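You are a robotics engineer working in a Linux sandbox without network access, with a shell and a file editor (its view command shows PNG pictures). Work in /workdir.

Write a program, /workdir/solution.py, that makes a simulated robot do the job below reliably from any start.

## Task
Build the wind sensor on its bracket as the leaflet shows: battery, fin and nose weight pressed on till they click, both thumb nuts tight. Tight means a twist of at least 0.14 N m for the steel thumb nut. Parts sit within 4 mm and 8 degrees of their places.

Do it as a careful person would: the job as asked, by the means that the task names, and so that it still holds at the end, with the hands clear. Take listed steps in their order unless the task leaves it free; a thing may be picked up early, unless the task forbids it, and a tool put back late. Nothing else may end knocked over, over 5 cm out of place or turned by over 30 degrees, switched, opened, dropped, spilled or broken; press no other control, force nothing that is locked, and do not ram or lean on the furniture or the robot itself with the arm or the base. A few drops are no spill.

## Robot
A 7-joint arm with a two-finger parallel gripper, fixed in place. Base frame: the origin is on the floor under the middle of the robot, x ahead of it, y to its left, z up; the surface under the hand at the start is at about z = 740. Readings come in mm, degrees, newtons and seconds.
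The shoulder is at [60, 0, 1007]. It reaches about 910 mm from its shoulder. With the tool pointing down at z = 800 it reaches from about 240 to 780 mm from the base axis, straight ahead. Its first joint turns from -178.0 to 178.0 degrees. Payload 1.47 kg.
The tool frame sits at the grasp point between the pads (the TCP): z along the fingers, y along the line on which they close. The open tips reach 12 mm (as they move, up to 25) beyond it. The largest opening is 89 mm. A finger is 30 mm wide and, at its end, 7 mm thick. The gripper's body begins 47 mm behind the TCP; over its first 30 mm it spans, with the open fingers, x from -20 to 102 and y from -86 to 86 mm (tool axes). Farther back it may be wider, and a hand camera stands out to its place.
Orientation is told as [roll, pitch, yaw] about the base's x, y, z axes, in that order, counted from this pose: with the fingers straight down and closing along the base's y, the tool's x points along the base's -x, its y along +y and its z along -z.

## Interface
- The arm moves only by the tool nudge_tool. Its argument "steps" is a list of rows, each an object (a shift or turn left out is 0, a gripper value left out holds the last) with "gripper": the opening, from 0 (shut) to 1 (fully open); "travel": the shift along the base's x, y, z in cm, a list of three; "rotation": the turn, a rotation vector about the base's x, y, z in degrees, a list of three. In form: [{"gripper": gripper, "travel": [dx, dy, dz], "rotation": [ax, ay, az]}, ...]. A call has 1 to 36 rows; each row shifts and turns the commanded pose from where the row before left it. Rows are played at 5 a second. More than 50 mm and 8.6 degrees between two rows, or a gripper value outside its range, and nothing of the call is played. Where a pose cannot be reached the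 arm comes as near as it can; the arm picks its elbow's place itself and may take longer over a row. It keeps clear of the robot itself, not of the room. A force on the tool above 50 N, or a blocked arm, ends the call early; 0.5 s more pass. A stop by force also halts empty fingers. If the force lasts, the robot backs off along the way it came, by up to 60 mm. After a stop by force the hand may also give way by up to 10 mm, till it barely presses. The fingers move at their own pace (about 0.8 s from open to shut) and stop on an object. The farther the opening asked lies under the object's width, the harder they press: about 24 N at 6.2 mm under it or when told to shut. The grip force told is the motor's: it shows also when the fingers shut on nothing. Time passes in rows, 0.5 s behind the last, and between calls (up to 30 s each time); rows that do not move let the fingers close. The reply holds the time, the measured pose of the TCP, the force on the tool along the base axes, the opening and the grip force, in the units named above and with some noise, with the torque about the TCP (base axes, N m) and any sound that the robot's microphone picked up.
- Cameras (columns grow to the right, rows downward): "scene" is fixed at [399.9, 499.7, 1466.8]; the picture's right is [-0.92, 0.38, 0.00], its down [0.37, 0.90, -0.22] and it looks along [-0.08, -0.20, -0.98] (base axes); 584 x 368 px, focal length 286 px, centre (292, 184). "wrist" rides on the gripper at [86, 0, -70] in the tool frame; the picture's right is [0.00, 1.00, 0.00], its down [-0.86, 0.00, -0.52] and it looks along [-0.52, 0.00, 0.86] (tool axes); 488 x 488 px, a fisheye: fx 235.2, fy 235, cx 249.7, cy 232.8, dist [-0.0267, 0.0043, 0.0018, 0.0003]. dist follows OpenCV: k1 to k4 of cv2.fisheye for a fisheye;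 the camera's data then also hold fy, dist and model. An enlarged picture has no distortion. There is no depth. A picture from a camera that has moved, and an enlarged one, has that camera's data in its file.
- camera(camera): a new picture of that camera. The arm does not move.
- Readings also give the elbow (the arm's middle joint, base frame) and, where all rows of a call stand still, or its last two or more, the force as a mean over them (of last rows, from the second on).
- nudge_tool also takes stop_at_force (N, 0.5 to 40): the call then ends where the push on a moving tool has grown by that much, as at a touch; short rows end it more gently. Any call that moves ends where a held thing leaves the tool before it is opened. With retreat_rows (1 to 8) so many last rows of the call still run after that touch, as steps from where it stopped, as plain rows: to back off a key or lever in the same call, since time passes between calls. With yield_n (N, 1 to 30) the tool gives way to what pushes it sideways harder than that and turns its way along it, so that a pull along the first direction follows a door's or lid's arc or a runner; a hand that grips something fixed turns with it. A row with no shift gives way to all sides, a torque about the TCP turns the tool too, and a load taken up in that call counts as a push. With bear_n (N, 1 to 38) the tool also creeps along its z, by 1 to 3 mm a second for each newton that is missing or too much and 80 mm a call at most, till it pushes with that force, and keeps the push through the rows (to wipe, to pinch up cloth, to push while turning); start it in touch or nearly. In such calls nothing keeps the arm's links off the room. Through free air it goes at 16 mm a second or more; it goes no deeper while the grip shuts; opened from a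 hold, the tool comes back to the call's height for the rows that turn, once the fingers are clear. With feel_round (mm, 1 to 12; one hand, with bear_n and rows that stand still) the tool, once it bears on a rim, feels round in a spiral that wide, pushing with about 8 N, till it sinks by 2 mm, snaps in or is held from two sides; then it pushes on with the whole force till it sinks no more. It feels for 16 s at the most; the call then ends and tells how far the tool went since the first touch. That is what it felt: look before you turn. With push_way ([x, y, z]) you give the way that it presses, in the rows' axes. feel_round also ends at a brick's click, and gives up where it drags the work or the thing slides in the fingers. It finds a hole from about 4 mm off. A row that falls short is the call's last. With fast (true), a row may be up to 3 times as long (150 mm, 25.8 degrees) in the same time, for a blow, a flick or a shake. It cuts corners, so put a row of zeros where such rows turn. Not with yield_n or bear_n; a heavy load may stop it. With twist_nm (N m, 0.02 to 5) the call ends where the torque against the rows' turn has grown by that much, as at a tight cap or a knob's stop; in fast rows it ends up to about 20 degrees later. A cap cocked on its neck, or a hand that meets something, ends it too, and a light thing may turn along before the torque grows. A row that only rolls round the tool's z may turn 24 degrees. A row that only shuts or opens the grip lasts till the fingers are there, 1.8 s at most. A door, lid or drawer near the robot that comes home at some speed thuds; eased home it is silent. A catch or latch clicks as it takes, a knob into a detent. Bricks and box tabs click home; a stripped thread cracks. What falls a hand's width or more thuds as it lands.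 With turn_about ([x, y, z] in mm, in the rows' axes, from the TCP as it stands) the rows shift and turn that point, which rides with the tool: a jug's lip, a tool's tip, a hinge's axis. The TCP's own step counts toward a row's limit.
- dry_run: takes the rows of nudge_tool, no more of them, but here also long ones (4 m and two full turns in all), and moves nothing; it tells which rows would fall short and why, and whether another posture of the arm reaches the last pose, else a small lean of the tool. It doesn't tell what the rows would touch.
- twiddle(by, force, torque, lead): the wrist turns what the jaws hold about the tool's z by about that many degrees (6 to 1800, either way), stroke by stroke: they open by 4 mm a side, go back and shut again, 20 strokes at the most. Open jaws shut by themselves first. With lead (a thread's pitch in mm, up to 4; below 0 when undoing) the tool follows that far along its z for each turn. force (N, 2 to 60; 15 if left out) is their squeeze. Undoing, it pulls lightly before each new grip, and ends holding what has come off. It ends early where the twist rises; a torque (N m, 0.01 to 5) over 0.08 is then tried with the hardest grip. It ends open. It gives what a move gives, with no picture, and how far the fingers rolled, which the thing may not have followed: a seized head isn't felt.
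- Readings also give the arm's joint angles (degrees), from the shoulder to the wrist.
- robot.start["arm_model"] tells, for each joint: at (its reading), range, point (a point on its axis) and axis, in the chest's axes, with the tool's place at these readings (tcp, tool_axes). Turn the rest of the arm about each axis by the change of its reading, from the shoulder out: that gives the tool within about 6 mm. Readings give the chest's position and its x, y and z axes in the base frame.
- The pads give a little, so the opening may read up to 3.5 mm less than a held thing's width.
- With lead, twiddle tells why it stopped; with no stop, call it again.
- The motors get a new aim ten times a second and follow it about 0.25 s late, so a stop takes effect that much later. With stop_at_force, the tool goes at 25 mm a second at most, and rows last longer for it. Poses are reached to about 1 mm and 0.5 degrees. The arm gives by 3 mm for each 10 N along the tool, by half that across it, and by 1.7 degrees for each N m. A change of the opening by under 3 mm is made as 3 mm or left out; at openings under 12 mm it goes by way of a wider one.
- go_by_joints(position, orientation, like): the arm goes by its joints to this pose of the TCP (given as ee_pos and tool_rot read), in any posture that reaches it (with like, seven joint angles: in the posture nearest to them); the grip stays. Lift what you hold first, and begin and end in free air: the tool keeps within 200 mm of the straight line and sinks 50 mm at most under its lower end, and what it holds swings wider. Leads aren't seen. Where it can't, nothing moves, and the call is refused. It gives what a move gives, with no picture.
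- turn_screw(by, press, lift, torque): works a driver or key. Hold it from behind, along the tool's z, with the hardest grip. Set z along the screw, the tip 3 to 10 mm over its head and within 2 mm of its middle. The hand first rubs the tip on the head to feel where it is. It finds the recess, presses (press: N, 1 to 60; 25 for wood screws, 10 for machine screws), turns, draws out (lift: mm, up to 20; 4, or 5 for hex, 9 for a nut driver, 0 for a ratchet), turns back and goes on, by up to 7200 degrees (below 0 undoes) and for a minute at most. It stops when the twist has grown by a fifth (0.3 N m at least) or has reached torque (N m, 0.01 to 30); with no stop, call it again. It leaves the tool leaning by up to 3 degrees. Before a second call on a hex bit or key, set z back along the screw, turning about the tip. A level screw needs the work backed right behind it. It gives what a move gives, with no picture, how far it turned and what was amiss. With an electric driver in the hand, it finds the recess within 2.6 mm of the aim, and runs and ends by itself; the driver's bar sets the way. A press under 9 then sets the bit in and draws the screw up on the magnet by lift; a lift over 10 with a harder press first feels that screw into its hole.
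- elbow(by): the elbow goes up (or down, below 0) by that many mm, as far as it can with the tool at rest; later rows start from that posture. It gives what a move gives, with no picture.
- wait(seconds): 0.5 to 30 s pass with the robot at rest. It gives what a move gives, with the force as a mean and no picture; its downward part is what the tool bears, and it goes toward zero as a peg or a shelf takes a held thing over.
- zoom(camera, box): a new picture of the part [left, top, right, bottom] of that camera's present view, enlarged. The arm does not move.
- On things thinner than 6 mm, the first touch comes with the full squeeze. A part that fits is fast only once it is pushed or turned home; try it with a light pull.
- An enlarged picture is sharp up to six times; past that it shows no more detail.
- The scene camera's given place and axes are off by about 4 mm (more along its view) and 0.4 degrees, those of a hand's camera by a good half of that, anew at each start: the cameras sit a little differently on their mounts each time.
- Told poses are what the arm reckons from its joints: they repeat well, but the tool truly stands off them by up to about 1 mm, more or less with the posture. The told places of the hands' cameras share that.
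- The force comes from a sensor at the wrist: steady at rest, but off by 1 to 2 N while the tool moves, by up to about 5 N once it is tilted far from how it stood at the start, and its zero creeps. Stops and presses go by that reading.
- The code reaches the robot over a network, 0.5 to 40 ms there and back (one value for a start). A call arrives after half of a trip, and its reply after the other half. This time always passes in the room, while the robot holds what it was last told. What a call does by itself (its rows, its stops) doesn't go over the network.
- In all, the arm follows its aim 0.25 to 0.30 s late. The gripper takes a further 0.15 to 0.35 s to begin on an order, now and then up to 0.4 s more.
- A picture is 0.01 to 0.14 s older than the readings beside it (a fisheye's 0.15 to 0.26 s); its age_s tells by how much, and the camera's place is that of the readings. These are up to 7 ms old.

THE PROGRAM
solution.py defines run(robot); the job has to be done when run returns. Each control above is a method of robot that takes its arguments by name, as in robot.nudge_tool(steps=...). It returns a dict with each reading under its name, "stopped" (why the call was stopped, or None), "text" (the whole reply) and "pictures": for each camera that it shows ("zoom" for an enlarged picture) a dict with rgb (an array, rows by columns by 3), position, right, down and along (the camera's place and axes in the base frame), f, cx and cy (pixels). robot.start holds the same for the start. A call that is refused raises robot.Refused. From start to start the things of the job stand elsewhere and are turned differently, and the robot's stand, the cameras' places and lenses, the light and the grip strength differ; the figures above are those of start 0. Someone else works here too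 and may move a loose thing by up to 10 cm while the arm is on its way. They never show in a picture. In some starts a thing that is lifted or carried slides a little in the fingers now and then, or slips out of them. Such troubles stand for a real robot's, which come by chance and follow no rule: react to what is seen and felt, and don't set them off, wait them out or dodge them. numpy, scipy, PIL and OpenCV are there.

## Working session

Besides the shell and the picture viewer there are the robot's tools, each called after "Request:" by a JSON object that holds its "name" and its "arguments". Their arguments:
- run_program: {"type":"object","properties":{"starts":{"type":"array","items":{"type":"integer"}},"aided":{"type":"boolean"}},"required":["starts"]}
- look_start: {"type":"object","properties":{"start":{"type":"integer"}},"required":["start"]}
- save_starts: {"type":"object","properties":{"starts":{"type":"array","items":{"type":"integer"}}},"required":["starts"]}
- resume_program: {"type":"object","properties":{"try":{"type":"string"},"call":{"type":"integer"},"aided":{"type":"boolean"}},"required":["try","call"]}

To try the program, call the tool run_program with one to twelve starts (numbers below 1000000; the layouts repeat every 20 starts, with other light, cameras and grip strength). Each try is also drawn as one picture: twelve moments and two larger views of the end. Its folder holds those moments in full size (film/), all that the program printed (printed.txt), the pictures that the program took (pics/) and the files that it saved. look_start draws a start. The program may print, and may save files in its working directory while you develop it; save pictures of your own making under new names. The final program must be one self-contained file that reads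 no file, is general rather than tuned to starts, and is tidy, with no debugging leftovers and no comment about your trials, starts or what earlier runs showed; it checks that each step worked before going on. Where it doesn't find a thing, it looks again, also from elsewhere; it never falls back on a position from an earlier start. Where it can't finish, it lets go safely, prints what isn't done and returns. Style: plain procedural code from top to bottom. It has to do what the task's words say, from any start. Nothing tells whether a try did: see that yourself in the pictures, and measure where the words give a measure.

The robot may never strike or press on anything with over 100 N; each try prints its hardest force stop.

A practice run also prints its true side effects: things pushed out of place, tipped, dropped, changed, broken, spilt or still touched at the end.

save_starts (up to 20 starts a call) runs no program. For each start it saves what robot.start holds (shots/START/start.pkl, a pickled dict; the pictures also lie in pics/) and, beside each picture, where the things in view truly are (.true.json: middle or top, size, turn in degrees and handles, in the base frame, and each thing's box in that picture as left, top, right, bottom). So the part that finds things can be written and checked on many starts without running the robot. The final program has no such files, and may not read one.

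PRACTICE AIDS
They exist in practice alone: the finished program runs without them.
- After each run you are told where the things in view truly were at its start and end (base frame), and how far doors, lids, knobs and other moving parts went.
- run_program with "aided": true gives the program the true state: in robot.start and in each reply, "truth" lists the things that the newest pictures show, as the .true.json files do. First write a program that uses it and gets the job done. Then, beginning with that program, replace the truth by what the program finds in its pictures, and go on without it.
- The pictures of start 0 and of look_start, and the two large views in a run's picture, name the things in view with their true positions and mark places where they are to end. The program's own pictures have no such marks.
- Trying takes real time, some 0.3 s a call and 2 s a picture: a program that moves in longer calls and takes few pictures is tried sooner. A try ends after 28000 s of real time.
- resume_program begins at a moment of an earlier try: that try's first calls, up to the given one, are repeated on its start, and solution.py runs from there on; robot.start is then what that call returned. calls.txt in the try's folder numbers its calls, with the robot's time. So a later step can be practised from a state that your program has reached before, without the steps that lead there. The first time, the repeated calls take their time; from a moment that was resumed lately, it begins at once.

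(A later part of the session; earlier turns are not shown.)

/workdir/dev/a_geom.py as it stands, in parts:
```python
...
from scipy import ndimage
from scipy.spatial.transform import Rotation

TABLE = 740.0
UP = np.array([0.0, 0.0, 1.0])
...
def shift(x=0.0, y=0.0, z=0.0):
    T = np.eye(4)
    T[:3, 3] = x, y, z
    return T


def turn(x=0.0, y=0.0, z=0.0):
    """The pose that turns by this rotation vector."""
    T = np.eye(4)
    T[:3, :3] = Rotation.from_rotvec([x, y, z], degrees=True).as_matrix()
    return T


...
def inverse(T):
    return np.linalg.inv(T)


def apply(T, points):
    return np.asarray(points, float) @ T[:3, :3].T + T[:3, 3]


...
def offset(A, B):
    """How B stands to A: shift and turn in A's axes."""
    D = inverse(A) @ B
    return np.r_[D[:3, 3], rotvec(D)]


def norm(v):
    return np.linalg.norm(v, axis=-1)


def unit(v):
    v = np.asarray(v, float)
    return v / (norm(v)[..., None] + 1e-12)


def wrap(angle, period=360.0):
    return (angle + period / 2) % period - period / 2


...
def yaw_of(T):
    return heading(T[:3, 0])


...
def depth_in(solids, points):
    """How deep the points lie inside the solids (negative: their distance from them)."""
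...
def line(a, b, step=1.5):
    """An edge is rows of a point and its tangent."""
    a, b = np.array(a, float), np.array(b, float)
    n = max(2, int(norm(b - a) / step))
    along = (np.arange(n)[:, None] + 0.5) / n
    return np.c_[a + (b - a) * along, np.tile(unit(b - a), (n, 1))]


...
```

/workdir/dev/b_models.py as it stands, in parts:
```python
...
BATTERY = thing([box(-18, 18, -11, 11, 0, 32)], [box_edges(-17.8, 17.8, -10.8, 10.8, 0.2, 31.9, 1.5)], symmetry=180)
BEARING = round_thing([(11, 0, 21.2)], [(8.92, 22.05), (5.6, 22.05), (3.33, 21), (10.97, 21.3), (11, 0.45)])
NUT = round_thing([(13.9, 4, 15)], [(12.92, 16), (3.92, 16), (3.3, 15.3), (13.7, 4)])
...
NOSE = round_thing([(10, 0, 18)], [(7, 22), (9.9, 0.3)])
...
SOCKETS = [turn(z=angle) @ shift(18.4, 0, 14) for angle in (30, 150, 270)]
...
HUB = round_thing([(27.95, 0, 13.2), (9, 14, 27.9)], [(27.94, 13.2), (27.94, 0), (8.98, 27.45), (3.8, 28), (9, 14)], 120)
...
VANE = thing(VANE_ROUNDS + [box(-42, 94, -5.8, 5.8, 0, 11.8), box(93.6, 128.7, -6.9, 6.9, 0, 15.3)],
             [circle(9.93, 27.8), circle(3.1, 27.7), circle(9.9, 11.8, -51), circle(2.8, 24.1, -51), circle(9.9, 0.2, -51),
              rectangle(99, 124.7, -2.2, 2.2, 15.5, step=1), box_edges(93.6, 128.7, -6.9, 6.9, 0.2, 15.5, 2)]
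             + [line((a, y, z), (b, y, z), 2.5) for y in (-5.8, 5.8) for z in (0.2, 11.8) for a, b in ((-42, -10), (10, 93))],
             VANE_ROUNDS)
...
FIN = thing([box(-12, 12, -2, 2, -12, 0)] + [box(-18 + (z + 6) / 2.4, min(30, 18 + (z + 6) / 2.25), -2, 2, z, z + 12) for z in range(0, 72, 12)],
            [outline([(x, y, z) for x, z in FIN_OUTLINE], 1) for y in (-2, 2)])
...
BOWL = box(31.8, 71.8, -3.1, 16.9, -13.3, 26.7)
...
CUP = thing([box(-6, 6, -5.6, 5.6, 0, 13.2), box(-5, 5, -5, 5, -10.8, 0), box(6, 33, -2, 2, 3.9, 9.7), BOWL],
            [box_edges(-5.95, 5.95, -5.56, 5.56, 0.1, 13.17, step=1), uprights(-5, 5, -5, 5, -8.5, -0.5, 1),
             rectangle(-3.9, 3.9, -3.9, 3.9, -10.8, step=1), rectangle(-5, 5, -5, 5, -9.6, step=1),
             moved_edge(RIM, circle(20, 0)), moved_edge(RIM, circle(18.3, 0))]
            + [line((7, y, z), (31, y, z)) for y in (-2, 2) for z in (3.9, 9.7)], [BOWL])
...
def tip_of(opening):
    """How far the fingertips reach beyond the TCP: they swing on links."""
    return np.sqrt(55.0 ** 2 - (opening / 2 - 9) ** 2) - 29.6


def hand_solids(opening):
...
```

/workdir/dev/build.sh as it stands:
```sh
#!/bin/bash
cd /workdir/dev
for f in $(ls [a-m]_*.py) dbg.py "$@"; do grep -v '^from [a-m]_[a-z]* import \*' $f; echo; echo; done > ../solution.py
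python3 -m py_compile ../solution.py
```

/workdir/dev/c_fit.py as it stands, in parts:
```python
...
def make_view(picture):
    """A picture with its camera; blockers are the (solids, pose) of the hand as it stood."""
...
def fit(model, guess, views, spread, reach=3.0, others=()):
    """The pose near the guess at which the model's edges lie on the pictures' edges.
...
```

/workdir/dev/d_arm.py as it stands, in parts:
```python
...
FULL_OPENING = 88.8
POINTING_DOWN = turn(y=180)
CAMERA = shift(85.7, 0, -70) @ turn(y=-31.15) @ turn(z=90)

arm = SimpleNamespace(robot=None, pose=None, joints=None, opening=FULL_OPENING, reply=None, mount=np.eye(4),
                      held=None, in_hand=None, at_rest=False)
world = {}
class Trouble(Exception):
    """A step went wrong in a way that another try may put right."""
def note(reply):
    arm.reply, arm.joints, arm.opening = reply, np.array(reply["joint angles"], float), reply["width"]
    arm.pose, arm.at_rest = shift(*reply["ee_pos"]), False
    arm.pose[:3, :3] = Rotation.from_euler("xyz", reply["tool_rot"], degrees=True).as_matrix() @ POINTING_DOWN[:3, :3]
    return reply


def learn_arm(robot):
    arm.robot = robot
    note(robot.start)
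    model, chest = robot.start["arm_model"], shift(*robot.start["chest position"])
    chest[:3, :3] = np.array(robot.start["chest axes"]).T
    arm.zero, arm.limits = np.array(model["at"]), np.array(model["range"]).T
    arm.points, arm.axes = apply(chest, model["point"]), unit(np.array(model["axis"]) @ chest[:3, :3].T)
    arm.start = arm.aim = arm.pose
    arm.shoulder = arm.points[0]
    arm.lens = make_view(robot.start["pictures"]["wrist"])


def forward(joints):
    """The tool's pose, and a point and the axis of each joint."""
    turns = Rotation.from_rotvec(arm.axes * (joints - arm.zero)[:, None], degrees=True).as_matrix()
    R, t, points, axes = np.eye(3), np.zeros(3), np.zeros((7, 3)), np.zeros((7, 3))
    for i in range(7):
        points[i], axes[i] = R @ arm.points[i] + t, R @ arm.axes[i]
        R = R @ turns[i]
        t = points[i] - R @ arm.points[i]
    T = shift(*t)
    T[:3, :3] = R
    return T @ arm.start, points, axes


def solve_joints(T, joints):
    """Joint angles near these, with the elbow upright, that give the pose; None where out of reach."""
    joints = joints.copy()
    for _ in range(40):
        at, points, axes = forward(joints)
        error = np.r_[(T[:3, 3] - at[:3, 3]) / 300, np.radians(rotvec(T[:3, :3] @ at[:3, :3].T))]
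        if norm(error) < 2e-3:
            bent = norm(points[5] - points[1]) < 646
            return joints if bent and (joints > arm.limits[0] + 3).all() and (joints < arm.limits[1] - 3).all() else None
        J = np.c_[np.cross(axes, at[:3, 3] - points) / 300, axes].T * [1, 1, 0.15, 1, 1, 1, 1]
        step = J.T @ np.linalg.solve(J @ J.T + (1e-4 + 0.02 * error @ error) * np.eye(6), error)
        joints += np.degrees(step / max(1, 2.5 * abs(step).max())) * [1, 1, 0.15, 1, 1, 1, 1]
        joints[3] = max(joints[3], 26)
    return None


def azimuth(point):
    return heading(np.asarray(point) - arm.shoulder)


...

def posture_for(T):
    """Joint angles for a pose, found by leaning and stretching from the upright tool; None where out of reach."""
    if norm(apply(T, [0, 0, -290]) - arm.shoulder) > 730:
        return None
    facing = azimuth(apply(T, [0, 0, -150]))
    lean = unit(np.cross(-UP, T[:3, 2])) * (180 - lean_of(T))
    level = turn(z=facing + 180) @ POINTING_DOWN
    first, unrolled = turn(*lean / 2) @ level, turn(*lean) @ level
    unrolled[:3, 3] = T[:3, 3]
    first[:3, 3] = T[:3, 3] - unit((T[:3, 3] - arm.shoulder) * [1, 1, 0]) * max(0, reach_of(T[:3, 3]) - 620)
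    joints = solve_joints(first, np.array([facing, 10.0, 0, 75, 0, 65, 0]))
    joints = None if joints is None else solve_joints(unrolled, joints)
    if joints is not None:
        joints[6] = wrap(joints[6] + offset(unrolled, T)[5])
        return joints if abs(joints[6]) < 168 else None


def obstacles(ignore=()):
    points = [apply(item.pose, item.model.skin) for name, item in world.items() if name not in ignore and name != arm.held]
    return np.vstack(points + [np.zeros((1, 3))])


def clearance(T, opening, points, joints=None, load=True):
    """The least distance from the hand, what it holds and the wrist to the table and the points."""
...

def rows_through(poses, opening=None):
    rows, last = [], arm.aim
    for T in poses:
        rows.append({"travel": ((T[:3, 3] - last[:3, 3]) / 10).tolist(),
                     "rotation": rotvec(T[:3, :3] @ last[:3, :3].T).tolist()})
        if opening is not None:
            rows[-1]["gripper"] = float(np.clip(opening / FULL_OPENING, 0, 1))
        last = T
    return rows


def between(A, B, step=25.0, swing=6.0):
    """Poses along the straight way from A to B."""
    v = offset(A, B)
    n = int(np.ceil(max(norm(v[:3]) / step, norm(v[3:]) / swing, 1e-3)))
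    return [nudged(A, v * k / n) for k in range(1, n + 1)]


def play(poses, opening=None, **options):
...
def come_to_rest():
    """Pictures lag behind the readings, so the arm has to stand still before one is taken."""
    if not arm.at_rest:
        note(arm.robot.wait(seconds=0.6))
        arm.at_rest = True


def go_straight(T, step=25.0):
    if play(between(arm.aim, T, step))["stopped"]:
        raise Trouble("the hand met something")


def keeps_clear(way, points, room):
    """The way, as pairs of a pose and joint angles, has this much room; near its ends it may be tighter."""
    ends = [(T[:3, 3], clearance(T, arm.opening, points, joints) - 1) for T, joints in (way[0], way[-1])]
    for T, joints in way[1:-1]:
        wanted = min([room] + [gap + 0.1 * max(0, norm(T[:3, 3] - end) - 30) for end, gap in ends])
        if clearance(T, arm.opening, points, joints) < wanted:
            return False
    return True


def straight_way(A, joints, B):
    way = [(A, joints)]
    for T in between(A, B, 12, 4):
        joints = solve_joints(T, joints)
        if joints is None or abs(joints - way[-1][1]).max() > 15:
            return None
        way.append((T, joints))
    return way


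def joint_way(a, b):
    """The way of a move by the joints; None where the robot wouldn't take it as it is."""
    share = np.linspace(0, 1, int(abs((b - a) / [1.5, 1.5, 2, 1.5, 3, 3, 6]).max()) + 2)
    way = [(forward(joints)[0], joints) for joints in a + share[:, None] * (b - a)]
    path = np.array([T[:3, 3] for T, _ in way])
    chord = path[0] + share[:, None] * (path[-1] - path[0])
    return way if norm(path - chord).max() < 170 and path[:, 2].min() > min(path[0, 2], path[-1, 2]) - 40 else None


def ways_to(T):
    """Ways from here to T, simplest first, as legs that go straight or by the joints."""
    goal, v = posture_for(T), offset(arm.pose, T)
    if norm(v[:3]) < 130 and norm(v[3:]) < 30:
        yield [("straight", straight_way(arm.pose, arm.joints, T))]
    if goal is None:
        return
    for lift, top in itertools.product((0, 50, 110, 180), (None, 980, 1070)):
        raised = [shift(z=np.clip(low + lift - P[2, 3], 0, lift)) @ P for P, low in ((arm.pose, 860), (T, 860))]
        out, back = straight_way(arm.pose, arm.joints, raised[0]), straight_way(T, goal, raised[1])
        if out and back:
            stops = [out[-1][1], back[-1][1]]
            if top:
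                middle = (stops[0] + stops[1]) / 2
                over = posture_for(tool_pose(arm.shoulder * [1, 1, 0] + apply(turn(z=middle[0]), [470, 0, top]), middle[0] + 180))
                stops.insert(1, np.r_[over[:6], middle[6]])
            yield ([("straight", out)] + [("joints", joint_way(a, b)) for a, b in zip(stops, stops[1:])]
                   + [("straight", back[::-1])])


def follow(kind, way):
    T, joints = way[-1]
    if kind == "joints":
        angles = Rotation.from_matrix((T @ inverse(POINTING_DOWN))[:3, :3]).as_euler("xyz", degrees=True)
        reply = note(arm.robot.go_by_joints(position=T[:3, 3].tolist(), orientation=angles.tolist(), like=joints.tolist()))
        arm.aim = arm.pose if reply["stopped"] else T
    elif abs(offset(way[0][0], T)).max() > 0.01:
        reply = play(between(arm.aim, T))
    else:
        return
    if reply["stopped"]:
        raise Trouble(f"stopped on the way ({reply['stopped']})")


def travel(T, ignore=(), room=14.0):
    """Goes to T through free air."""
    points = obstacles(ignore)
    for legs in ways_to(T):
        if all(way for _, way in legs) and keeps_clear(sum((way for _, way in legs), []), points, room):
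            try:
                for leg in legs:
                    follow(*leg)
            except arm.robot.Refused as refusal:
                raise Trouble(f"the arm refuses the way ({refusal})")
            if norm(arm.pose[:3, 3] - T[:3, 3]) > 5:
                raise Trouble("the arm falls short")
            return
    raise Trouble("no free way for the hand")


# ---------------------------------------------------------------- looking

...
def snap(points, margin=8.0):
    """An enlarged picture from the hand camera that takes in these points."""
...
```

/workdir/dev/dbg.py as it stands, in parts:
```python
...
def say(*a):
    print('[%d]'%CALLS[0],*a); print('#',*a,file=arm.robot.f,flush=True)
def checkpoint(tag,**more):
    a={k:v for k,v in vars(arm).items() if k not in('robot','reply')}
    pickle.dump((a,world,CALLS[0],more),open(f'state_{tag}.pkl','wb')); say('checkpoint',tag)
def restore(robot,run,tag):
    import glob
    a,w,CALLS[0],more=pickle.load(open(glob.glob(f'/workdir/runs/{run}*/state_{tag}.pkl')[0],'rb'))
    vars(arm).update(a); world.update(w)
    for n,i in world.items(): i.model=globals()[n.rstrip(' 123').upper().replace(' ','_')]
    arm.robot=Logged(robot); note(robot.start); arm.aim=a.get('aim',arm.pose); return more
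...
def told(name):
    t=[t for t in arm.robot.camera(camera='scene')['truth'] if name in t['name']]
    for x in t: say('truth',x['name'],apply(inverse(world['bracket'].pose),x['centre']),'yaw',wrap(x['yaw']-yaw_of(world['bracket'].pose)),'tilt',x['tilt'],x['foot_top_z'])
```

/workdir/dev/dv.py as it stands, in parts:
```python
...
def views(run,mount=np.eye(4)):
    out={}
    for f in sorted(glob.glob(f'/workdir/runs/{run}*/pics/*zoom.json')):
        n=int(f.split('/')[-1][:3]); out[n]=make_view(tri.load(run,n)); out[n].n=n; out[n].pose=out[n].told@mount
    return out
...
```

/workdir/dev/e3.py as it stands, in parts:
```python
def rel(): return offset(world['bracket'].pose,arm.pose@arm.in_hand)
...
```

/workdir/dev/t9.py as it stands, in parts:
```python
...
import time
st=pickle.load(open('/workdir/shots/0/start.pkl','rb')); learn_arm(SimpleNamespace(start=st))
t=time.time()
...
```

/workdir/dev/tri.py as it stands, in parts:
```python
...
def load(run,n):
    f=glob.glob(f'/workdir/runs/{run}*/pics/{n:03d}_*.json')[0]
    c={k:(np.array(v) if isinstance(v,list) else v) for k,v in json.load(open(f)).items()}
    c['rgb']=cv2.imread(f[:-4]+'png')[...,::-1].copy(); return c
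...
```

```bash
cd /workdir/dev; python3 - <<'E'
s=open('d_arm.py').read()
a=s.index('def learn_arm'); b=s.index('def azimuth')
s=s[:a]+'''def learn_arm(robot):
    """Reads the arm's links from its model, as they stand with all joints at zero."""
    arm.robot = robot
    note(robot.start)
    model, chest = robot.start["arm_model"], shift(*robot.start["chest position"])
    chest[:3, :3] = np.array(robot.start["chest axes"]).T
    arm.zero, arm.limits = np.array(model["at"]), np.array(model["range"]).T
    arm.points, arm.axes = apply(chest, model["point"]), unit(np.array(model["axis"]) @ chest[:3, :3].T)
    arm.start = arm.aim = arm.pose
    arm.shoulder = arm.points[0]
    T, points, axes = forward(np.zeros(7))
    arm.upper, arm.fore = points[3] - points[1], points[5] - points[3]
    unrolled = Rotation.from_rotvec(-ROLLS[:, None] * UP, degrees=True)
    arm.wrist, arm.hinge = unrolled.apply(apply(inverse(T), points[5])), unrolled.apply(axes[5] @ T[:3, :3])
    arm.lens = make_view(robot.start["pictures"]["wrist"])


def forward(joints):
    """The tool's pose, and a point and the axis of each joint."""
    turns = Rotation.from_rotvec(arm.axes * (joints - arm.zero)[:, None], degrees=True).as_matrix()
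    T, points, axes = np.eye(4), np.zeros((7, 3)), np.zeros((7, 3))
    for i in range(7):
        points[i], axes[i] = apply(T, arm.points[i]), T[:3, :3] @ arm.axes[i]
        T[:3, :3] = T[:3, :3] @ turns[i]
        T[:3, 3] = points[i] - T[:3, :3] @ arm.points[i]
    return T @ arm.start, points, axes


def postures(T, stretch=0.996):
    """The joint angles, with the elbow upright, that give this pose; the least twisted come first.

    Each roll of the last joint puts the wrist somewhere; it counts where the wrist's hinge
    then stands square to the forearm.
    """
    wrist, hinge = apply(T, arm.wrist) - arm.shoulder, arm.hinge @ T[:3, :3].T
    a, b, c = norm(arm.upper), norm(arm.fore), norm(wrist)
    if c.min() > stretch * (a + b):
        return []
    swing, slope = np.arctan2(wrist[:, 1], wrist[:, 0]), np.arctan2(norm(wrist[:, :2]), wrist[:, 2])
    upper = slope - np.arccos(((a * a + c * c - b * b) / (2 * a * c)).clip(-1, 1)) - np.arctan2(*arm.upper[::2])
    fore = slope + np.arccos(((b * b + c * c - a * a) / (2 * b * c)).clip(-1, 1)) - np.arctan2(*arm.fore[::2])
    along = np.c_[np.sin(fore) * np.cos(swing), np.sin(fore) * np.sin(swing), np.cos(fore)]
    side = np.c_[-np.sin(swing), np.cos(swing), 0 * swing]
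    twist = np.arctan2((np.cross(side, hinge) * along).sum(1), (side * hinge).sum(1))
    bend = np.arctan2((np.cross(along, T[:3, 2]) * hinge).sum(1), along @ T[:3, 2])
    table = np.c_[np.degrees(np.c_[swing, upper, 0 * swing, fore - upper, twist, bend]), ROLLS]
    miss, found = (along * hinge).sum(1), []
    for i in np.flatnonzero((miss[:-1] > 0) != (miss[1:] > 0)):
        share = miss[i] / (miss[i] - miss[i + 1])
        joints = wrap(table[i] + share * wrap(table[i + 1] - table[i]))
        within = (joints > arm.limits[0] + 4).all() and (joints < arm.limits[1] - 4).all()
        if within and c[i] + share * (c[i + 1] - c[i]) < stretch * (a + b):
            found.append(joints)
    return sorted(found, key=twistedness)


def twistedness(joints):
    return abs(joints[4]) / 90 + (joints[6] / 130) ** 4


'''+s[b:]
s=s.replace("POINTING_DOWN = turn(y=180)\n","POINTING_DOWN = turn(y=180)\nROLLS = np.arange(-170.0, 171.0, 4.0)\n")
a=s.index('def posture_for'); b=s.index('def obstacles')
s=s[:a]+'''def posture_for(T):
    return (postures(T) or [None])[0]


'''+s[b:]
a=s.index('def straight_way'); b=s.index('def joint_way')
s=s[:a]+'''def straight_way(A, joints, B):
    """The way of a straight move; None where the arm can't follow it smoothly."""
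    way = [(A, joints)]
    for T in between(A, B, 12, 4):
        joints = min(postures(T, 0.999), key=lambda other: abs(other - way[-1][1]).max(), default=None)
        if joints is None or abs(joints - way[-1][1]).max() > (25 if way[1:] else 45):
            return None
        way.append((T, joints))
    return way


'''+s[b:]
a=s.index('def ways_to'); b=s.index('def follow')
s=s[:a]+'''def ways_to(T):
    """Ways from here to T, simplest first, as legs that go straight or by the joints."""
    v = offset(arm.pose, T)
    if norm(v[:3]) < 130 and norm(v[3:]) < 30:
        yield [("straight", straight_way(arm.pose, arm.joints, T))]
    for goal, lift in itertools.product(postures(T), (0, 50, 110, 180)):
        raised = [shift(z=np.clip(860 + lift - P[2, 3], 0, lift)) @ P for P in (arm.pose, T)]
        out, back = straight_way(arm.pose, arm.joints, raised[0]), straight_way(T, goal, raised[1])
        if out and back:
            a, b = out[-1][1], back[-1][1]
            for stops in stops_between(a, b):
                stops = [a, *stops, b]
                yield ([("straight", out)] + [("joints", joint_way(*pair)) for pair in zip(stops, stops[1:])]
                       + [("straight", back[::-1])])


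def stops_between(a, b):
    """Postures to pass on the way from a to b: none, or some with the hand drawn in and held high."""
    yield []
    for shares, (upper, elbow) in itertools.product(([0.5], [0.25, 0.75], [0, 0.5, 1]), ((0, 112), (-12, 108))):
        stops = [a + share * (b - a) for share in shares]
        for stop in stops:
            stop[1:4] = upper, 0, elbow
            stop[5] = np.clip(stop[5], -25, 25) if abs(b[4] - a[4]) > 60 else stop[5]
        yield stops


'''+s[b:]
open('d_arm.py','w').write(s)
E
cat > t12.py <<'E'
from dv import *
from e_hand import *
import time,b_models
st=pickle.load(open('/workdir/shots/0/start.pkl','rb'))
learn_arm(SimpleNamespace(start=st))
rng=np.random.default_rng(0); bad=0;t=time.time();err=[]
for k in range(500):
    J=rng.uniform([-100,-20,0,30,-170,-80,-165],[100,70,0,150,170,120,165]); T=forward(J)[0]; P=postures(T)
    d=min([abs(p-J).max() for p in P],default=999); bad+=d>2; err+=[abs(offset(forward(p)[0],T)).max() for p in P]
    if d>2: print(J,P)
print(bad,time.time()-t,np.percentile(err,[50,99,100]))
V=pickle.load(open('/workdir/runs/012_start0/views.pkl','rb'))[-1]
arm.pose=arm.aim=V['tool']; arm.joints=V['joints']; arm.opening=V['opening']; arm.held=V['held']; arm.in_hand=V['in_hand']@shift(-4.02,1.39,-.2)
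for n,T in V['world'].items(): world[n]=SimpleNamespace(pose=T,model=getattr(b_models,n.rstrip(' 123').upper().replace(' ','_')))
G=shift(z=26)@world['hub'].pose@SOCKETS[1]@inverse(arm.in_hand); print(G,postures(G)); pts=obstacles()
t=time.time()
for legs in ways_to(G):
    ok=all(w for _,w in legs); print([(k,w and len(w)) for k,w in legs],ok and keeps_clear(sum((w for _,w in legs),[]),pts,14))
print(time.time()-t)
E
python3 t12.py
```

```text
[ 27.39   4.28   0.    31.98 106.51 102.55  35.19] []
[ 64.54  17.38   0.    31.19 -45.88 -64.27  50.36] [array([  73.05,  -24.04,    0.  ,   88.57,  136.14,   70.57, -147.24])]
[   8.28   -9.86    0.     30.04   83.09   90.38 -119.15] []
[ 90.03 -17.25   0.    33.34  56.42 -35.95  25.22] [array([-90.06,  -5.8 ,   0.  ,  33.3 , -56.49, -35.89, -53.3 ]), array([  8.61, -20.09,   0.  ,  44.44, 114.03, -10.1 ,  46.76])]
[-93.49  -3.77   0.    31.85  21.8  -41.75  88.  ] [array([102.11, -31.75,   0.  ,  65.88, -29.92, -21.8 , -62.83])]
[ 50.53  24.61   0.    30.46  56.43  73.48 -57.2 ] []
[ 13.75  26.68   0.   135.32   1.43  -4.17 -80.33] [array([  9.72,  26.89,   0.  , 134.45, -21.94,  -3.72, -60.74])]
[ 88.39  -9.93   0.    32.42 -89.65  94.11 -49.47] []
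[-91.88  68.47   0.    33.06 -96.8  -52.76  97.16] [array([ -82.23,   33.77,    0.  ,   86.17,  103.42,   44.62, -107.98])]
[  85.88    9.19    0.     33.57   68.31  -58.4  -148.94] [array([  64.21,  -27.38,    0.  ,   84.92, -112.51,   48.25,   55.71])]
[ 91.64  -9.3    0.    90.98  51.76 -12.75 -82.91] [array([ 90.44,  -9.65,   0.  ,  92.67,  44.17, -12.75, -74.97])]
[-45.07  45.72   0.    32.96 -51.43 -78.27 -63.01] [array([-43.62,   2.84,   0.  ,  95.62, 130.24,  89.76, 100.72])]
[  -6.46   12.58    0.     33.54  152.63  -37.78 -137.24] [array([-20.87, -11.11,   0.  ,  89.76, -41.78,   3.17,  64.55])]
[  14.19  -14.38    0.     32.2   -24.35    3.06 -136.8 ] []
[ 48.97  37.47   0.    31.96 158.47 -77.31   9.06] [array([  45.39,   -3.44,    0.  ,  102.66,  -25.73,   48.48, -161.33])]
[ -11.88   44.08    0.     32.76 -157.74  115.46   15.18] []
[ -19.61   60.36    0.     40.69  127.61  -17.74 -108.38] [array([-18.7 ,  53.43,   0.  ,  65.4 ,  66.46, -16.18, -44.66]), array([-18.17,  56.47,   0.  ,  53.42,  98.66, -15.46, -77.82]), array([ -32.02,   49.69,    0.  ,   62.45, -106.42,    2.51,  122.38]), array([ -19.81,   60.82,    0.  ,   39.38,  130.13,  -18.11, -111.06])]
[ -37.78  -16.52    0.     86.92 -141.95  -15.31   30.42] [array([ -28.96,  -23.51,    0.  ,  116.81,   -3.16,  -10.64, -110.57]), array([ -37.01,  -16.39,    0.  ,   86.32, -145.41,  -15.27,   33.73]), array([ -35.44,  -16.19,    0.  ,   85.35, -152.05,  -15.17,   40.04]), array([-15.03, -17.19,   0.  ,  90.51, 124.21, -16.04, 119.26])]
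[ -21.8   -16.9     0.     32.55    0.3    93.83 -137.21] []
[  43.09   -1.83    0.     30.45  -54.01   87.05 -138.54] []
[-70.77  55.56   0.    32.51  78.98 112.33 130.29] []
[ 80.93  64.46   0.    31.42 -52.9    7.69 -32.52] []
22 0.2218620777130127 [0.1  0.21 0.56]
[[  0.52  -0.     0.86 444.69]
 [ -0.86  -0.     0.52 348.55]
 [  0.    -1.    -0.   855.71]
 [  0.     0.     0.     1.  ]] [array([  51.18,   21.35,    0.  ,  150.65, -159.75,   82.36,  -92.88])]
[('straight', 2), ('joints', None), ('straight', 2)] False
[('straight', 2), ('joints', 29), ('joints', 28), ('straight', 2)] False
[('straight', 2), ('joints', 37), ('joints', 30), ('straight', 2)] False
[('straight', 2), ('joints', 29), ('joints', 28), ('joints', 27), ('straight', 2)] False
[('straight', 2), ('joints', 37), ('joints', 28), ('joints', 30), ('straight', 2)] False
[('straight', 2), ('joints', 29), ('joints', 28), ('joints', 28), ('joints', 27), ('straight', 2)] False
[('straight', 2), ('joints', 37), ('joints', 28), ('joints', 28), ('joints', 30), ('straight', 2)] False
[('straight', 6), ('joints', None), ('straight', 6)] False
[('straight', 6), ('joints', 28), ('joints', 29), ('straight', 6)] False
[('straight', 6), ('joints', 35), ('joints', 31), ('straight', 6)] False
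[('straight', 6), ('joints', 27), ('joints', 28), ('joints', 29), ('straight', 6)] False
[('straight', 6), ('joints', 35), ('joints', 28), ('joints', 31), ('straight', 6)] False
[('straight', 6), ('joints', 27), ('joints', 28), ('joints', 28), ('joints', 29), ('straight', 6)] False
[('straight', 6), ('joints', 35), ('joints', 28), ('joints', 28), ('joints', 31), ('straight', 6)] False
[('straight', 11), ('joints', None), ('straight', 11)] False
[('straight', 11), ('joints', 28), ('joints', 29), ('straight', 11)] False
[('straight', 11), ('joints', 33), ('joints', 31), ('straight', 11)] False
[('straight', 11), ('joints', 27), ('joints', 28), ('joints', 29), ('straight', 11)] False
[('straight', 11), ('joints', 33), ('joints', 28), ('joints', 31), ('straight', 11)] False
[('straight', 11), ('joints', 27), ('joints', 28), ('joints', 28), ('joints', 29), ('straight', 11)] False
[('straight', 11), ('joints', 33), ('joints', 28), ('joints', 28), ('joints', 31), ('straight', 11)] False
[('straight', 16), ('joints', None), ('straight', 16)] False
[('straight', 16), ('joints', 35), ('joints', 28), ('straight', 16)] False
[('straight', 16), ('joints', 33), ('joints', 29), ('straight', 16)] False
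[('straight', 16), ('joints', 35), ('joints', 28), ('joints', 27), ('straight', 16)] False
[('straight', 16), ('joints', 33), ('joints', 28), ('joints', 29), ('straight', 16)] False
[('straight', 16), ('joints', 35), ('joints', 28), ('joints', 28), ('joints', 27), ('straight', 16)] False
[('straight', 16), ('joints', 33), ('joints', 28), ('joints', 28), ('joints', 29), ('straight', 16)] False
0.7983500957489014
```

```bash
cd /workdir/dev; cat >> t12.py <<'E'
for k,legs in enumerate(ways_to(G)):
    if k in (8,22):
        way=sum((w for _,w in legs),[])
        print([(T[:3,3].round().astype(int).tolist(),round(clearance(T,arm.opening,pts,j),1)) for T,j in way[::2]])
print(arm.joints,{n:i.pose[:3,3] for n,i in world.items()})
E
python3 t12.py | tail -5
```

```text
[('straight', 16), ('joints', 33), ('joints', 28), ('joints', 28), ('joints', 29), ('straight', 16)] False
0.7648887634277344
[([413, 512, 820], np.float64(16.0)), ([413, 512, 840], np.float64(3.0)), ([413, 512, 860], np.float64(2.8)), ([413, 512, 870], np.float64(2.6)), ([434, 505, 888], np.float64(9.4)), ([453, 499, 908], np.float64(17.6)), ([470, 494, 929], 30.0), ([484, 490, 952], 30.0), ([495, 488, 975], 30.0), ([504, 486, 999], 30.0), ([509, 485, 1022], 30.0), ([511, 485, 1045], 30.0), ([510, 485, 1067], 30.0), ([505, 485, 1088], 30.0), ([498, 486, 1106], 30.0), ([489, 486, 1122], 30.0), ([476, 486, 1136], 30.0), ([469, 485, 1142], 30.0), ([478, 467, 1108], 30.0), ([486, 449, 1078], 30.0), ([492, 430, 1052], 30.0), ([498, 413, 1030], 30.0), ([501, 396, 1011], 30.0), ([503, 382, 994], 30.0), ([504, 370, 980], 30.0), ([503, 360, 968], 30.0), ([499, 353, 957], 30.0), ([494, 349, 946], 30.0), ([486, 346, 936], 30.0), ([475, 346, 926], 30.0), ([461, 347, 916], 30.0), ([445, 349, 906], 30.0), ([445, 349, 896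], 30.0), ([445, 349, 876], np.float64(16.2)), ([445, 349, 856], np.float64(4.7))]
[([413, 512, 820], np.float64(16.0)), ([413, 512, 844], np.float64(2.8)), ([413, 512, 868], np.float64(2.6)), ([413, 512, 892], np.float64(8.8)), ([413, 512, 916], 30.0), ([413, 512, 940], 30.0), ([413, 512, 964], 30.0), ([413, 512, 988], 30.0), ([413, 512, 1000], 30.0), ([434, 504, 1006], 30.0), ([453, 496, 1014], 30.0), ([470, 489, 1024], 30.0), ([486, 482, 1034], 30.0), ([500, 477, 1046], 30.0), ([511, 472, 1058], 30.0), ([521, 469, 1071], 30.0), ([528, 467, 1083], 30.0), ([532, 465, 1095], 30.0), ([534, 465, 1106], 30.0), ([533, 466, 1116], 30.0), ([530, 467, 1125], 30.0), ([525, 469, 1133], 30.0), ([517, 471, 1138], 30.0), ([506, 473, 1141], 30.0), ([494, 475, 1142], 30.0), ([479, 476, 1141], 30.0), ([481, 469, 1134], 30.0), ([483, 453, 1120], 30.0), ([485, 438, 1109], 30.0), ([486, 424, 1098], 30.0), ([486, 411, 1089], 30.0), ([486, 399, 1081], 30.0), ([485, 388, 1074], 30.0), ([484, 378, 1068], 30.0), ([481, 370, 1063], 30.0), ([476, 363, 1058], 30.0), ([471, 357, 1053], 30.0), ([464, 353, 1047], 30.0), ([455, 350, 1042], 30.0), ([445, 349, 1036], 30.0), ([445, 349, 1024], 30.0), ([445, 349, 1000], 30.0), ([445, 349, 976], 30.0), ([445, 349, 952], 30.0), ([445, 349, 928], 30.0), ([445, 349, 904], 30.0), ([445, 349, 880], np.float64(19.4)), ([445, 349, 856], np.float64(4.7))]
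[54.5 41.   1.5 82.1 -1.9 60.4 -9.5] {'bracket': array([530.3, 347.3, 740.3]), 'leaflet': array([709., 602., 740.]), 'fin stand': array([772., 163., 740.]), 'bearing 1': array([445.06, 431.68, 786.68]), 'bearing 2': array([615.68, 262.32, 820.81]), 'hub': array([445.85, 431.94, 808.97]), 'cup 1': array([428.2 , 435.84, 822.5 ]), 'cup 2': array([398.13, 461.78, 786.47]), 'cup 3': array([616.94, 486.93, 747.39]), 'vane': array([645.1 , 310.61, 740.  ]), 'fin': array([772.39, 162.79, 757.  ]), 'nose': array([857., 192., 740.]), 'battery': array([530.03, 347.62, 783.37]), 'nut 1': array([287., 284., 740.]), 'nut 2': array([340., 366., 740.]), 'cup stand': array([289., 571., 740.])}
```

```bash
cd /workdir/dev; python3 - <<'E'
s=open('d_arm.py').read()
a=s.index('def obstacles'); b=s.index('def rows_through')
s=s[:a]+'''def obstacles(*ignored):
    points = [apply(item.pose, item.model.skin) for name, item in world.items() if name not in ignored + (arm.held,)]
    return np.vstack(points + [np.zeros((1, 3))])


def clearance(T, joints, opening, points, load=None):
    """The least distance from the hand, the wrist and a load to the table and the points."""
    solids = hand_solids(opening)
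    local = apply(inverse(T), points)
    near = local[(abs(local - [25, 0, -80]) < [110, 110, 130]).all(1)]
    near[:, 1] = abs(near[:, 1])
    low = min(np.minimum(s.lo * T[2, :3], s.hi * T[2, :3]).sum() for s in solids) + T[2, 3]
    gaps = [25.0, -depth_in([s for s in solids if s.hi[1] > 0], near).max(initial=-25), 3 * (low - TABLE)]
    if load:
        model = world[load].model
        local = apply(inverse(arm.in_hand), local)
        gaps.append(-depth_in(model.solids, local[norm(local) < norm(model.skin).max() + 25]).max(initial=-25))
        gaps.append(apply(T @ arm.in_hand, model.skin)[:, 2].min() - TABLE)
    _, at, _ = forward(joints)
    flange = apply(T, [0, 0, -200])
    centres = np.array([flange, (flange + at[5]) / 2] + [at[5] + share * (at[3] - at[5]) for share in (0, 0.25, 0.5)])
    return min(*gaps, cdist(centres, points).min() - 58, centres[:, 2].min() - TABLE - 58)


'''+s[b:]
a=s.index('def posture_for'); b=s.index('def obstacles'); s=s[:a]+s[b:]
a=s.index('def keeps_clear'); b=s.index('def straight_way')
s=s[:a]+'''def keeps_clear(way, points, room, ends):
    """Whether a way, as pairs of a pose and joint angles, has this much room; near the ends it may be tighter."""
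    for T, joints in way or []:
        wanted = min([room] + [gap - 1 + 0.1 * max(0, norm(T[:3, 3] - end) - 30) for end, gap in ends])
        if clearance(T, joints, arm.opening, points, arm.held) < wanted:
            return False
    return bool(way)


'''+s[b:]
a=s.index('def ways_to'); b=s.index('def stops_between')
s=s[:a]+'''def exits(T, joints, is_clear):
    """Straight ways from a pose up into more room, each higher than the last."""
    sideways = [apply(turn(z=azimuth(T[:3, 3]) + angle), [1, 0, 0]) for angle in (180, 135, -135, 90, -90, 45, -45, 0)]
    found = [[(T, joints)]]
    for lift in (50, 110, 190):
        rise = np.clip(860 + lift - T[2, 3], 0, lift)
        ways = (straight_way(T, joints, shift(*rise * (UP + slant * side)) @ T)
                for slant, side in [(0, 0)] + list(itertools.product((0.35, 0.9), sideways)))
        found += itertools.islice(filter(is_clear, ways), int(rise > 5))
    return found


def ways_to(T, points, room):
    """Clear ways from here to T, simplest first, as legs that go straight or by the joints."""
    v, goals = offset(arm.pose, T), postures(T)
    gaps = [clearance(T, goal, arm.opening, points, arm.held) for goal in goals]
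    ends = [(arm.pose[:3, 3], clearance(arm.pose, arm.joints, arm.opening, points, arm.held)),
            (T[:3, 3], max(gaps + [0.0]))]
    is_clear = lambda way: keeps_clear(way, points, room, ends)
    if norm(v[:3]) < 130 and norm(v[3:]) < 30 and is_clear(straight_way(arm.pose, arm.joints, T)):
        yield [("straight", straight_way(arm.pose, arm.joints, T))]
    outs = exits(arm.pose, arm.joints, is_clear)
    for goal in (goal for goal, gap in zip(goals, gaps) if gap > ends[1][1] - 1):
        pairs = sorted(itertools.product(outs, exits(T, goal, is_clear)), key=lambda pair: len(pair[0] + pair[1]))
        for kind, (out, back) in itertools.product(range(len(DETOURS)), pairs):
            stops = stops_between(out[-1][1], back[-1][1], *DETOURS[kind])
            legs = [joint_way(*pair) for pair in zip(stops, stops[1:])]
            if all(legs) and all(map(is_clear, legs)):
                yield [("straight", out)] + [("joints", leg) for leg in legs] + [("straight", back[::-1])]


'''+s[b:]
a=s.index('def stops_between'); b=s.index('def follow')
s=s[:a]+'''def stops_between(a, b, shares, upper, elbow):
    """Postures from a to b; those in between have the hand drawn in and held high."""
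    stops = [a + share * (b - a) for share in shares]
    for stop in stops:
        stop[1:4] = upper, 0, elbow
        stop[5] = np.clip(stop[5], -25, 25) if abs(b[4] - a[4]) > 60 else stop[5]
    return [a, *stops, b]


'''+s[b:]
s=s.replace("ROLLS = np.arange(-170.0, 171.0, 4.0)\n","""ROLLS = np.arange(-170.0, 171.0, 4.0)
DETOURS = [([], 0, 0), ([0.5], 10, 112), ([0.5], -5, 112), ([0.25, 0.75], 0, 112), ([0, 0.5, 1], -12, 108)]
""")
a=s.index('def travel'); b=s.index('# ---------------------------------------------------------------- looking')
s=s[:a]+'''def travel(T):
    """Goes to T through free air."""
    points, refusals = obstacles(), 0
    while refusals < 4:
        ways = itertools.chain(ways_to(T, points, 16), ways_to(T, points, 5))
        legs = next(itertools.islice(ways, refusals, None), None)
        if legs is None:
            break
        try:
            for leg in legs:
                follow(*leg)
        except arm.robot.Refused:
            refusals += 1
            continue
        if norm(arm.pose[:3, 3] - T[:3, 3]) > 5:
            raise Trouble("the arm falls short")
        return
    raise Trouble("no free way for the hand")


'''+s[b:]
open('d_arm.py','w').write(s)
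s=open('a_geom.py').read()
s=s.replace("from scipy.spatial.transform","from scipy.spatial.distance import cdist\nfrom scipy.spatial.transform")
open('a_geom.py','w').write(s)
E
cat > e_hand.py <<'E'
from d_arm import *
# ---------------------------------------------------------------- measuring things

STANDING = (3, 3, 0.7, 0, 0, 5)
LOOSE = (3, 3, 3, 4, 4, 4)


def others_than(*names):
    return [(item.model.solids, item.pose) for name, item in world.items() if name not in names]


def carry_along():
    if arm.held:
        world[arm.held].pose = arm.pose @ arm.in_hand


def picture_of(name, margin=5.0):
    come_to_rest()
    carry_along()
    item = world[name]
    return snap(apply(item.pose, item.model.skin), margin)


def measure(name, views, spread, reach=3.0):
    """Fits a thing to these views and keeps the pose; gives the fit's support."""
    item = world[name]
    spread = np.array(spread) * [1, 1, 1, 1, 1, item.model.symmetry > 0]
    pose, support = fit(item.model, item.pose, views, spread, reach, others_than(name))
    say('measure', name, [v.n for v in views], offset(item.pose, pose), 'support %.2f' % support)  # DBG
    item.pose = pose
    return support


def measure_in_hand():
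    view = picture_of(arm.held)
    support = measure(arm.held, [view], LOOSE)
    arm.in_hand = inverse(arm.pose) @ world[arm.held].pose
    return support


# ---------------------------------------------------------------- grips

def grip_at(tool, width, cost):
    return SimpleNamespace(tool=tool, width=width, opening=width + 13, cost=cost)


def pinch(point, yaw, lean, width):
    """A grip from above on the upright line through a point, with the pads reaching down to that point.

    The fingers close along yaw + 90 and lean about that line.
    """
    aside = np.clip(lean / 3, -9, 9)
    lift = (15 - abs(aside)) * abs(np.sin(np.radians(lean)))
    tool = shift(*point) @ shift(z=lift) @ turn(z=yaw) @ POINTING_DOWN @ turn(y=lean) @ shift(aside, 0, -tip_of(width))
    return grip_at(tool, width, abs(lean) / 5)


def pinches(point, width, yaws=range(0, 360, 15), leans=range(-40, 41, 8)):
    return [pinch(point, yaw, lean, width) for yaw in yaws for lean in leans]


def rim_grip(spin, lean, flip):
    """A grip on a cup's rim from the side of its mouth, closing along a line spun away from the peg's."""
    tool = shift(*BOWL.centre) @ turn(y=spin) @ turn(x=-90) @ turn(y=lean) @ turn(z=flip) @ shift(z=5 - tip_of(40))
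    return grip_at(tool, 40, abs(spin) / 10 + abs(lean) / 15)


BATTERY.grips = pinches((0, 0, 15), 22, (0, 180))
BEARING.grips = pinches((0, 0, 13), 22)
HUB.grips = pinches((0, 0, 15.5), 18)
VANE.grips = pinches((0, 0, 13.5), 19.8)
NUT.grips = pinches((0, 0, 4.5), 27.8)
NOSE.grips = pinches((0, 0, 4), 20)
FIN.grips = pinches((4, 0, 10), 4, (0, 180), (-16, -8, 0, 8, 16)) + pinches((16, 0, 40), 4, (0, 180), range(-56, 57, 8))
CUP.grips = [rim_grip(*way) for way in itertools.product(range(-45, 46, 15), range(-45, 46, 15), (0, 180))]


def stance_cost(T, opening, points):
    """How awkward it is for the arm to come down to this pose; infinite where it can't."""
    best = np.inf
    for joints in postures(T):
        gap = clearance(T, joints, opening, points)
        cost = twistedness(joints) + max(0, 45 - joints[3]) / 10 + max(0, 10 - gap) / 2
        if gap > 1 and cost < best:
            way = straight_way(T, joints, T @ shift(z=-40))
            if way and all(clearance(*stop, opening, points) > 1 for stop in way[1::2]):
                best = cost
    return best


def best_grip(name, places, grips=None, limit=np.inf):
    """The cheapest grip with which a part can be taken where it lies and set in one of the places."""
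    item, points, plan = world[name], obstacles(name), None
    for grip in sorted(grips or item.model.grips, key=lambda grip: grip.cost):
        if grip.cost >= limit - 0.2:
            break
        reached = [place for place in places if postures(place @ grip.tool)] if len(places) < 3 else places
        cost = grip.cost + stance_cost(item.pose @ grip.tool, grip.opening, points) if reached else np.inf
        for place in reached:
            if cost >= limit - 0.2:
                break
            total = cost + stance_cost(place @ grip.tool, grip.width + 8, points)
            if total < limit:
                limit, plan = total, SimpleNamespace(cost=total, grip=grip, place=place)
    return plan


# ---------------------------------------------------------------- taking and leaving

def set_grip(opening):
    return play([arm.aim], opening)


def feel_to(T, force, step=2.0, **options):
    """Goes straight toward T until it pushes with this force; gives the distance that is left."""
    play(between(arm.aim, T, step, 2), stop_at_force=force, **options)
    return norm(arm.pose[:3, 3] - T[:3, 3])


def bear_down(force, rows=8, **options):
    return play([arm.aim] * rows, bear_n=force, push_way=[0, 0, -1], **options)


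def take_hold(name, grip):
    """Comes near a part, measures it once more, and shuts the fingers on it."""
    item = world[name]
    set_grip(grip.opening)
    travel(item.pose @ grip.tool @ shift(z=-40))
    measure(name, [picture_of(name)], LOOSE if item.model is CUP else STANDING)
    goal = item.pose @ grip.tool
    go_straight(goal @ shift(z=-28))
    if feel_to(goal, 6, 4) > 3:
        raise Trouble(f"the fingers met something on the way to the {name}")
    set_grip(0)
    if not grip.width - 5 < arm.opening < grip.width + 2:
        raise Trouble(f"the fingers missed the {name}")


def pick(name, grip):
    take_hold(name, grip)
    arm.held, arm.in_hand = name, inverse(arm.pose) @ world[name].pose
    go_straight(shift(z=20) @ arm.aim, 7)
    measure_in_hand()


def let_go(width):
    carry_along()
    set_grip(width + 10)
    arm.held = None
    go_straight(arm.aim @ shift(z=-40), 10)
E
cat > e5.py <<'E'
def spun(T,step=15): return [T@turn(z=a) for a in range(0,360,step)]
def rotor(): return ['hub']+[n for n in world if n[:3]=='cup' and getattr(world[n],'socket',None) is not None]
def spin_about(name,by): return world[name].pose@turn(z=by)@inverse(world[name].pose)
def turn_hub(by):
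    names=rotor(); R=spin_about('hub',by); best=None
    name=names[-1]; grips=HUB.grips if name=='hub' else pinches((9,0,3),11.2,(0,180),(0,))
    pts=obstacles(name)
    for g in grips:
        if g.cost>0: continue
        G=world[name].pose@g.tool
        for a in postures(G):
            for b in postures(R@G):
                if abs(a[6]-b[6]-by)<40 and abs(a[4])<60 and clearance(G,a,g.opening,pts)>1:
                    c=twistedness(a)+twistedness(b)
                    if best is None or c<best[0]: best=c,g
    g=best[1]; take_hold(name,g)
    if name!='hub': G=arm.pose; bear_down(6,5); say('pressed',offset(G,arm.pose))
    n=int(abs(by)/6)+1; G=arm.aim
    play([spin_about('hub',by*i/n)@G for i in range(1,n+1)]); say(arm.reply['wrist_force'],arm.reply['moment'])
    for m in names: world[m].pose=R@world[m].pose
    let_go(g.width); measure('hub',[picture_of('hub')],(1,1,1,1,1,5))
def run(robot):
    restore(robot,'012','c0'); br=world['bracket']; hub=world['hub']; world['cup 1'].socket=0
    for k in (1,2):
        name='cup %d'%(k+1); item=world[name]; best=None; t=time.time()
        for by in sorted(range(-165,181,15),key=abs):
            R=spin_about('hub',by); keep={m:world[m].pose for m in rotor()}
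            for m in keep: world[m].pose=R@keep[m]
            for j in set(range(3))-{world[m].socket for m in rotor()[1:]}:
                p=best_grip(name,[hub.pose@SOCKETS[j]],limit=best.cost if best else np.inf)
                if p: best=p; p.by=by; p.socket=j
            for m in keep: world[m].pose=keep[m]
        say(best.cost,best.by,best.socket,best.grip.cost,postures(best.place@best.grip.tool),time.time()-t)
        turn_hub(best.by); checkpoint('t%d'%k)
        pick(name,best.grip); say('in hand',offset(inverse(best.grip.tool),arm.in_hand))
        seat=lambda:hub.pose@SOCKETS[best.socket]; rel=lambda:offset(seat(),arm.pose@arm.in_hand)
        travel(shift(z=11+12)@seat()@inverse(arm.in_hand)); measure_in_hand(); measure('hub',[picture_of('hub')],(1.5,1.5,1.5,.5,.5,4))
        go_straight(shift(z=13)@seat()@inverse(arm.in_hand),5); measure_in_hand(); say(rel()); checkpoint('h%d'%k)
        for i in range(3):
            bear_down(4,4,yield_n=1); say(rel(),arm.reply['wrist_force'],arm.reply['moment'])
            if rel()[2]<1: break
        measure_in_hand(); say(rel())
        let_go(40); measure(name,[picture_of(name)],LOOSE); say(offset(seat(),item.pose)); told('cup'); item.socket=best.socket; checkpoint('c%d'%k)
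    turn_hub(wrap(yaw_of(br.pose)-yaw_of(hub.pose),120)); told('cup'); told('hub'); checkpoint('cups')
    p=best_grip('vane',[br.pose@shift(120,0,102)]); say(p.cost,p.grip.cost); pick('vane',p.grip)
    seat=lambda:br.pose@shift(120,0,102)
    travel(shift(z=38+12)@seat()@inverse(arm.in_hand)); measure_in_hand()
    measure('bracket',[snap(apply(br.pose,[[100,0,90],[140,0,90],[120,20,90],[120,-20,90],[120,0,141]]),4)],(2,2,.5,0,0,0),2)
    goal=seat()@inverse(arm.in_hand); go_straight(shift(z=41)@goal); say(rel())
    feel_to(shift(z=30)@goal,5,1); say(rel(),arm.reply['wrist_force'])
    feel_to(shift(z=-2)@goal,6,2); say(rel(),arm.reply['wrist_force'])
    measure_in_hand(); let_go(20); measure('vane',[picture_of('vane')],LOOSE); say(offset(br.pose,world['vane'].pose)); told('vane'); checkpoint('v')
E
./build.sh e5.py
```

```text
(no output)
```

Request:
{"name": "resume_program", "arguments": {"try": "012_start0", "call": 197, "aided": true}}

```text
start 0: the program crashed; ended at 250 s after 0 calls; force stops 0; side effects: none; picture: runs/013_start0/film.png
truly, at the start (base frame, mm): bearing middle [510.0, 454.0, 751.0], turned 117.0 degrees; bearing middle [226.0, 513.0, 751.0], turned 125.0 degrees; rotor hub middle [455.0, 277.0, 754.0], turned -60.0 degrees; wind cup middle [151.0, 577.0, 748.0], turned 162.0 degrees; wind cup middle [407.0, 495.0, 748.0], turned 66.0 degrees; wind cup middle [621.0, 453.0, 748.0], turned -95.0 degrees; vane arm middle [658.0, 277.0, 754.0], turned -69.0 degrees; tail fin middle [776.0, 158.0, 787.0], turned -53.0 degrees; nose weight middle [857.0, 192.0, 751.0], turned 146.0 degrees; sensor battery middle [540.0, 229.0, 756.0], turned 139.0 degrees; steel thumb nut middle [287.0, 284.0, 748.0],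 turned -112.0 degrees; steel thumb nut middle [340.0, 366.0, 748.0], turned 37.0 degrees; cup stand middle [289.0, 571.0, 752.0], turned -45.0 degrees
truly, at the end (base frame, mm): bearing middle [445.0, 431.0, 797.0], turned 108.0 degrees; bearing middle [616.0, 262.0, 831.0], turned 86.0 degrees; rotor hub middle [445.0, 432.0, 822.0], turned -90.0 degrees; wind cup middle [476.0, 390.0, 827.0], turned -60.0 degrees; wind cup middle [407.0, 495.0, 748.0], turned 66.0 degrees; wind cup middle [621.0, 453.0, 748.0], turned -95.0 degrees; vane arm middle [658.0, 277.0, 754.0], turned -69.0 degrees; tail fin middle [776.0, 158.0, 787.0], turned -53.0 degrees; nose weight middle [857.0, 192.0, 751.0], turned 146.0 degrees; sensor battery middle [530.0, 347.0, 798.0], turned -45.0 degrees; steel thumb nut middle [287.0, 284.0, 748.0], turned -112.0 degrees; steel thumb nut middle [340.0, 366.0, 748.0], turned 37.0 degrees; cup stand middle [289.0, 571.0, 752.0], turned -45.0 degrees; leaflet middle [709.0, 602.0, 873.0], turned -40.0 degrees; fin stand middle [772.0, 163.0, 748.0], turned -53.0 degrees
Traceback (most recent call last):
  File "solution.py", line 964, in run
    p=best_grip(name,[hub.pose@SOCKETS[j]],limit=best.cost if best else np.inf)
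  File "solution.py", line 830, in best_grip
    reached = [place for place in places if postures(place @ grip.tool)] if len(places) < 3 else places
                                            ~~~~~~~~^^^^^^^^^^^^^^^^^^^
  File "solution.py", line 490, in postures
    wrist, hinge = apply(T, arm.wrist) - arm.shoulder, arm.hinge @ T[:3, :3].T
                            ^^^^^^^^^
AttributeError: 'types.SimpleNamespace' object has no attribute 'wrist'
```

```bash
cd /workdir/dev; python3 - <<'E'
s=open('dbg.py').read()
s=s.replace("    vars(arm).update(a); world.update(w)\n","    learn_arm(SimpleNamespace(start=pickle.load(open('/workdir/shots/0/start.pkl','rb')))); vars(arm).update(a); world.update(w)\n")
open('dbg.py','w').write(s)
E
./build.sh e5.py
```

```text
(no output)
```

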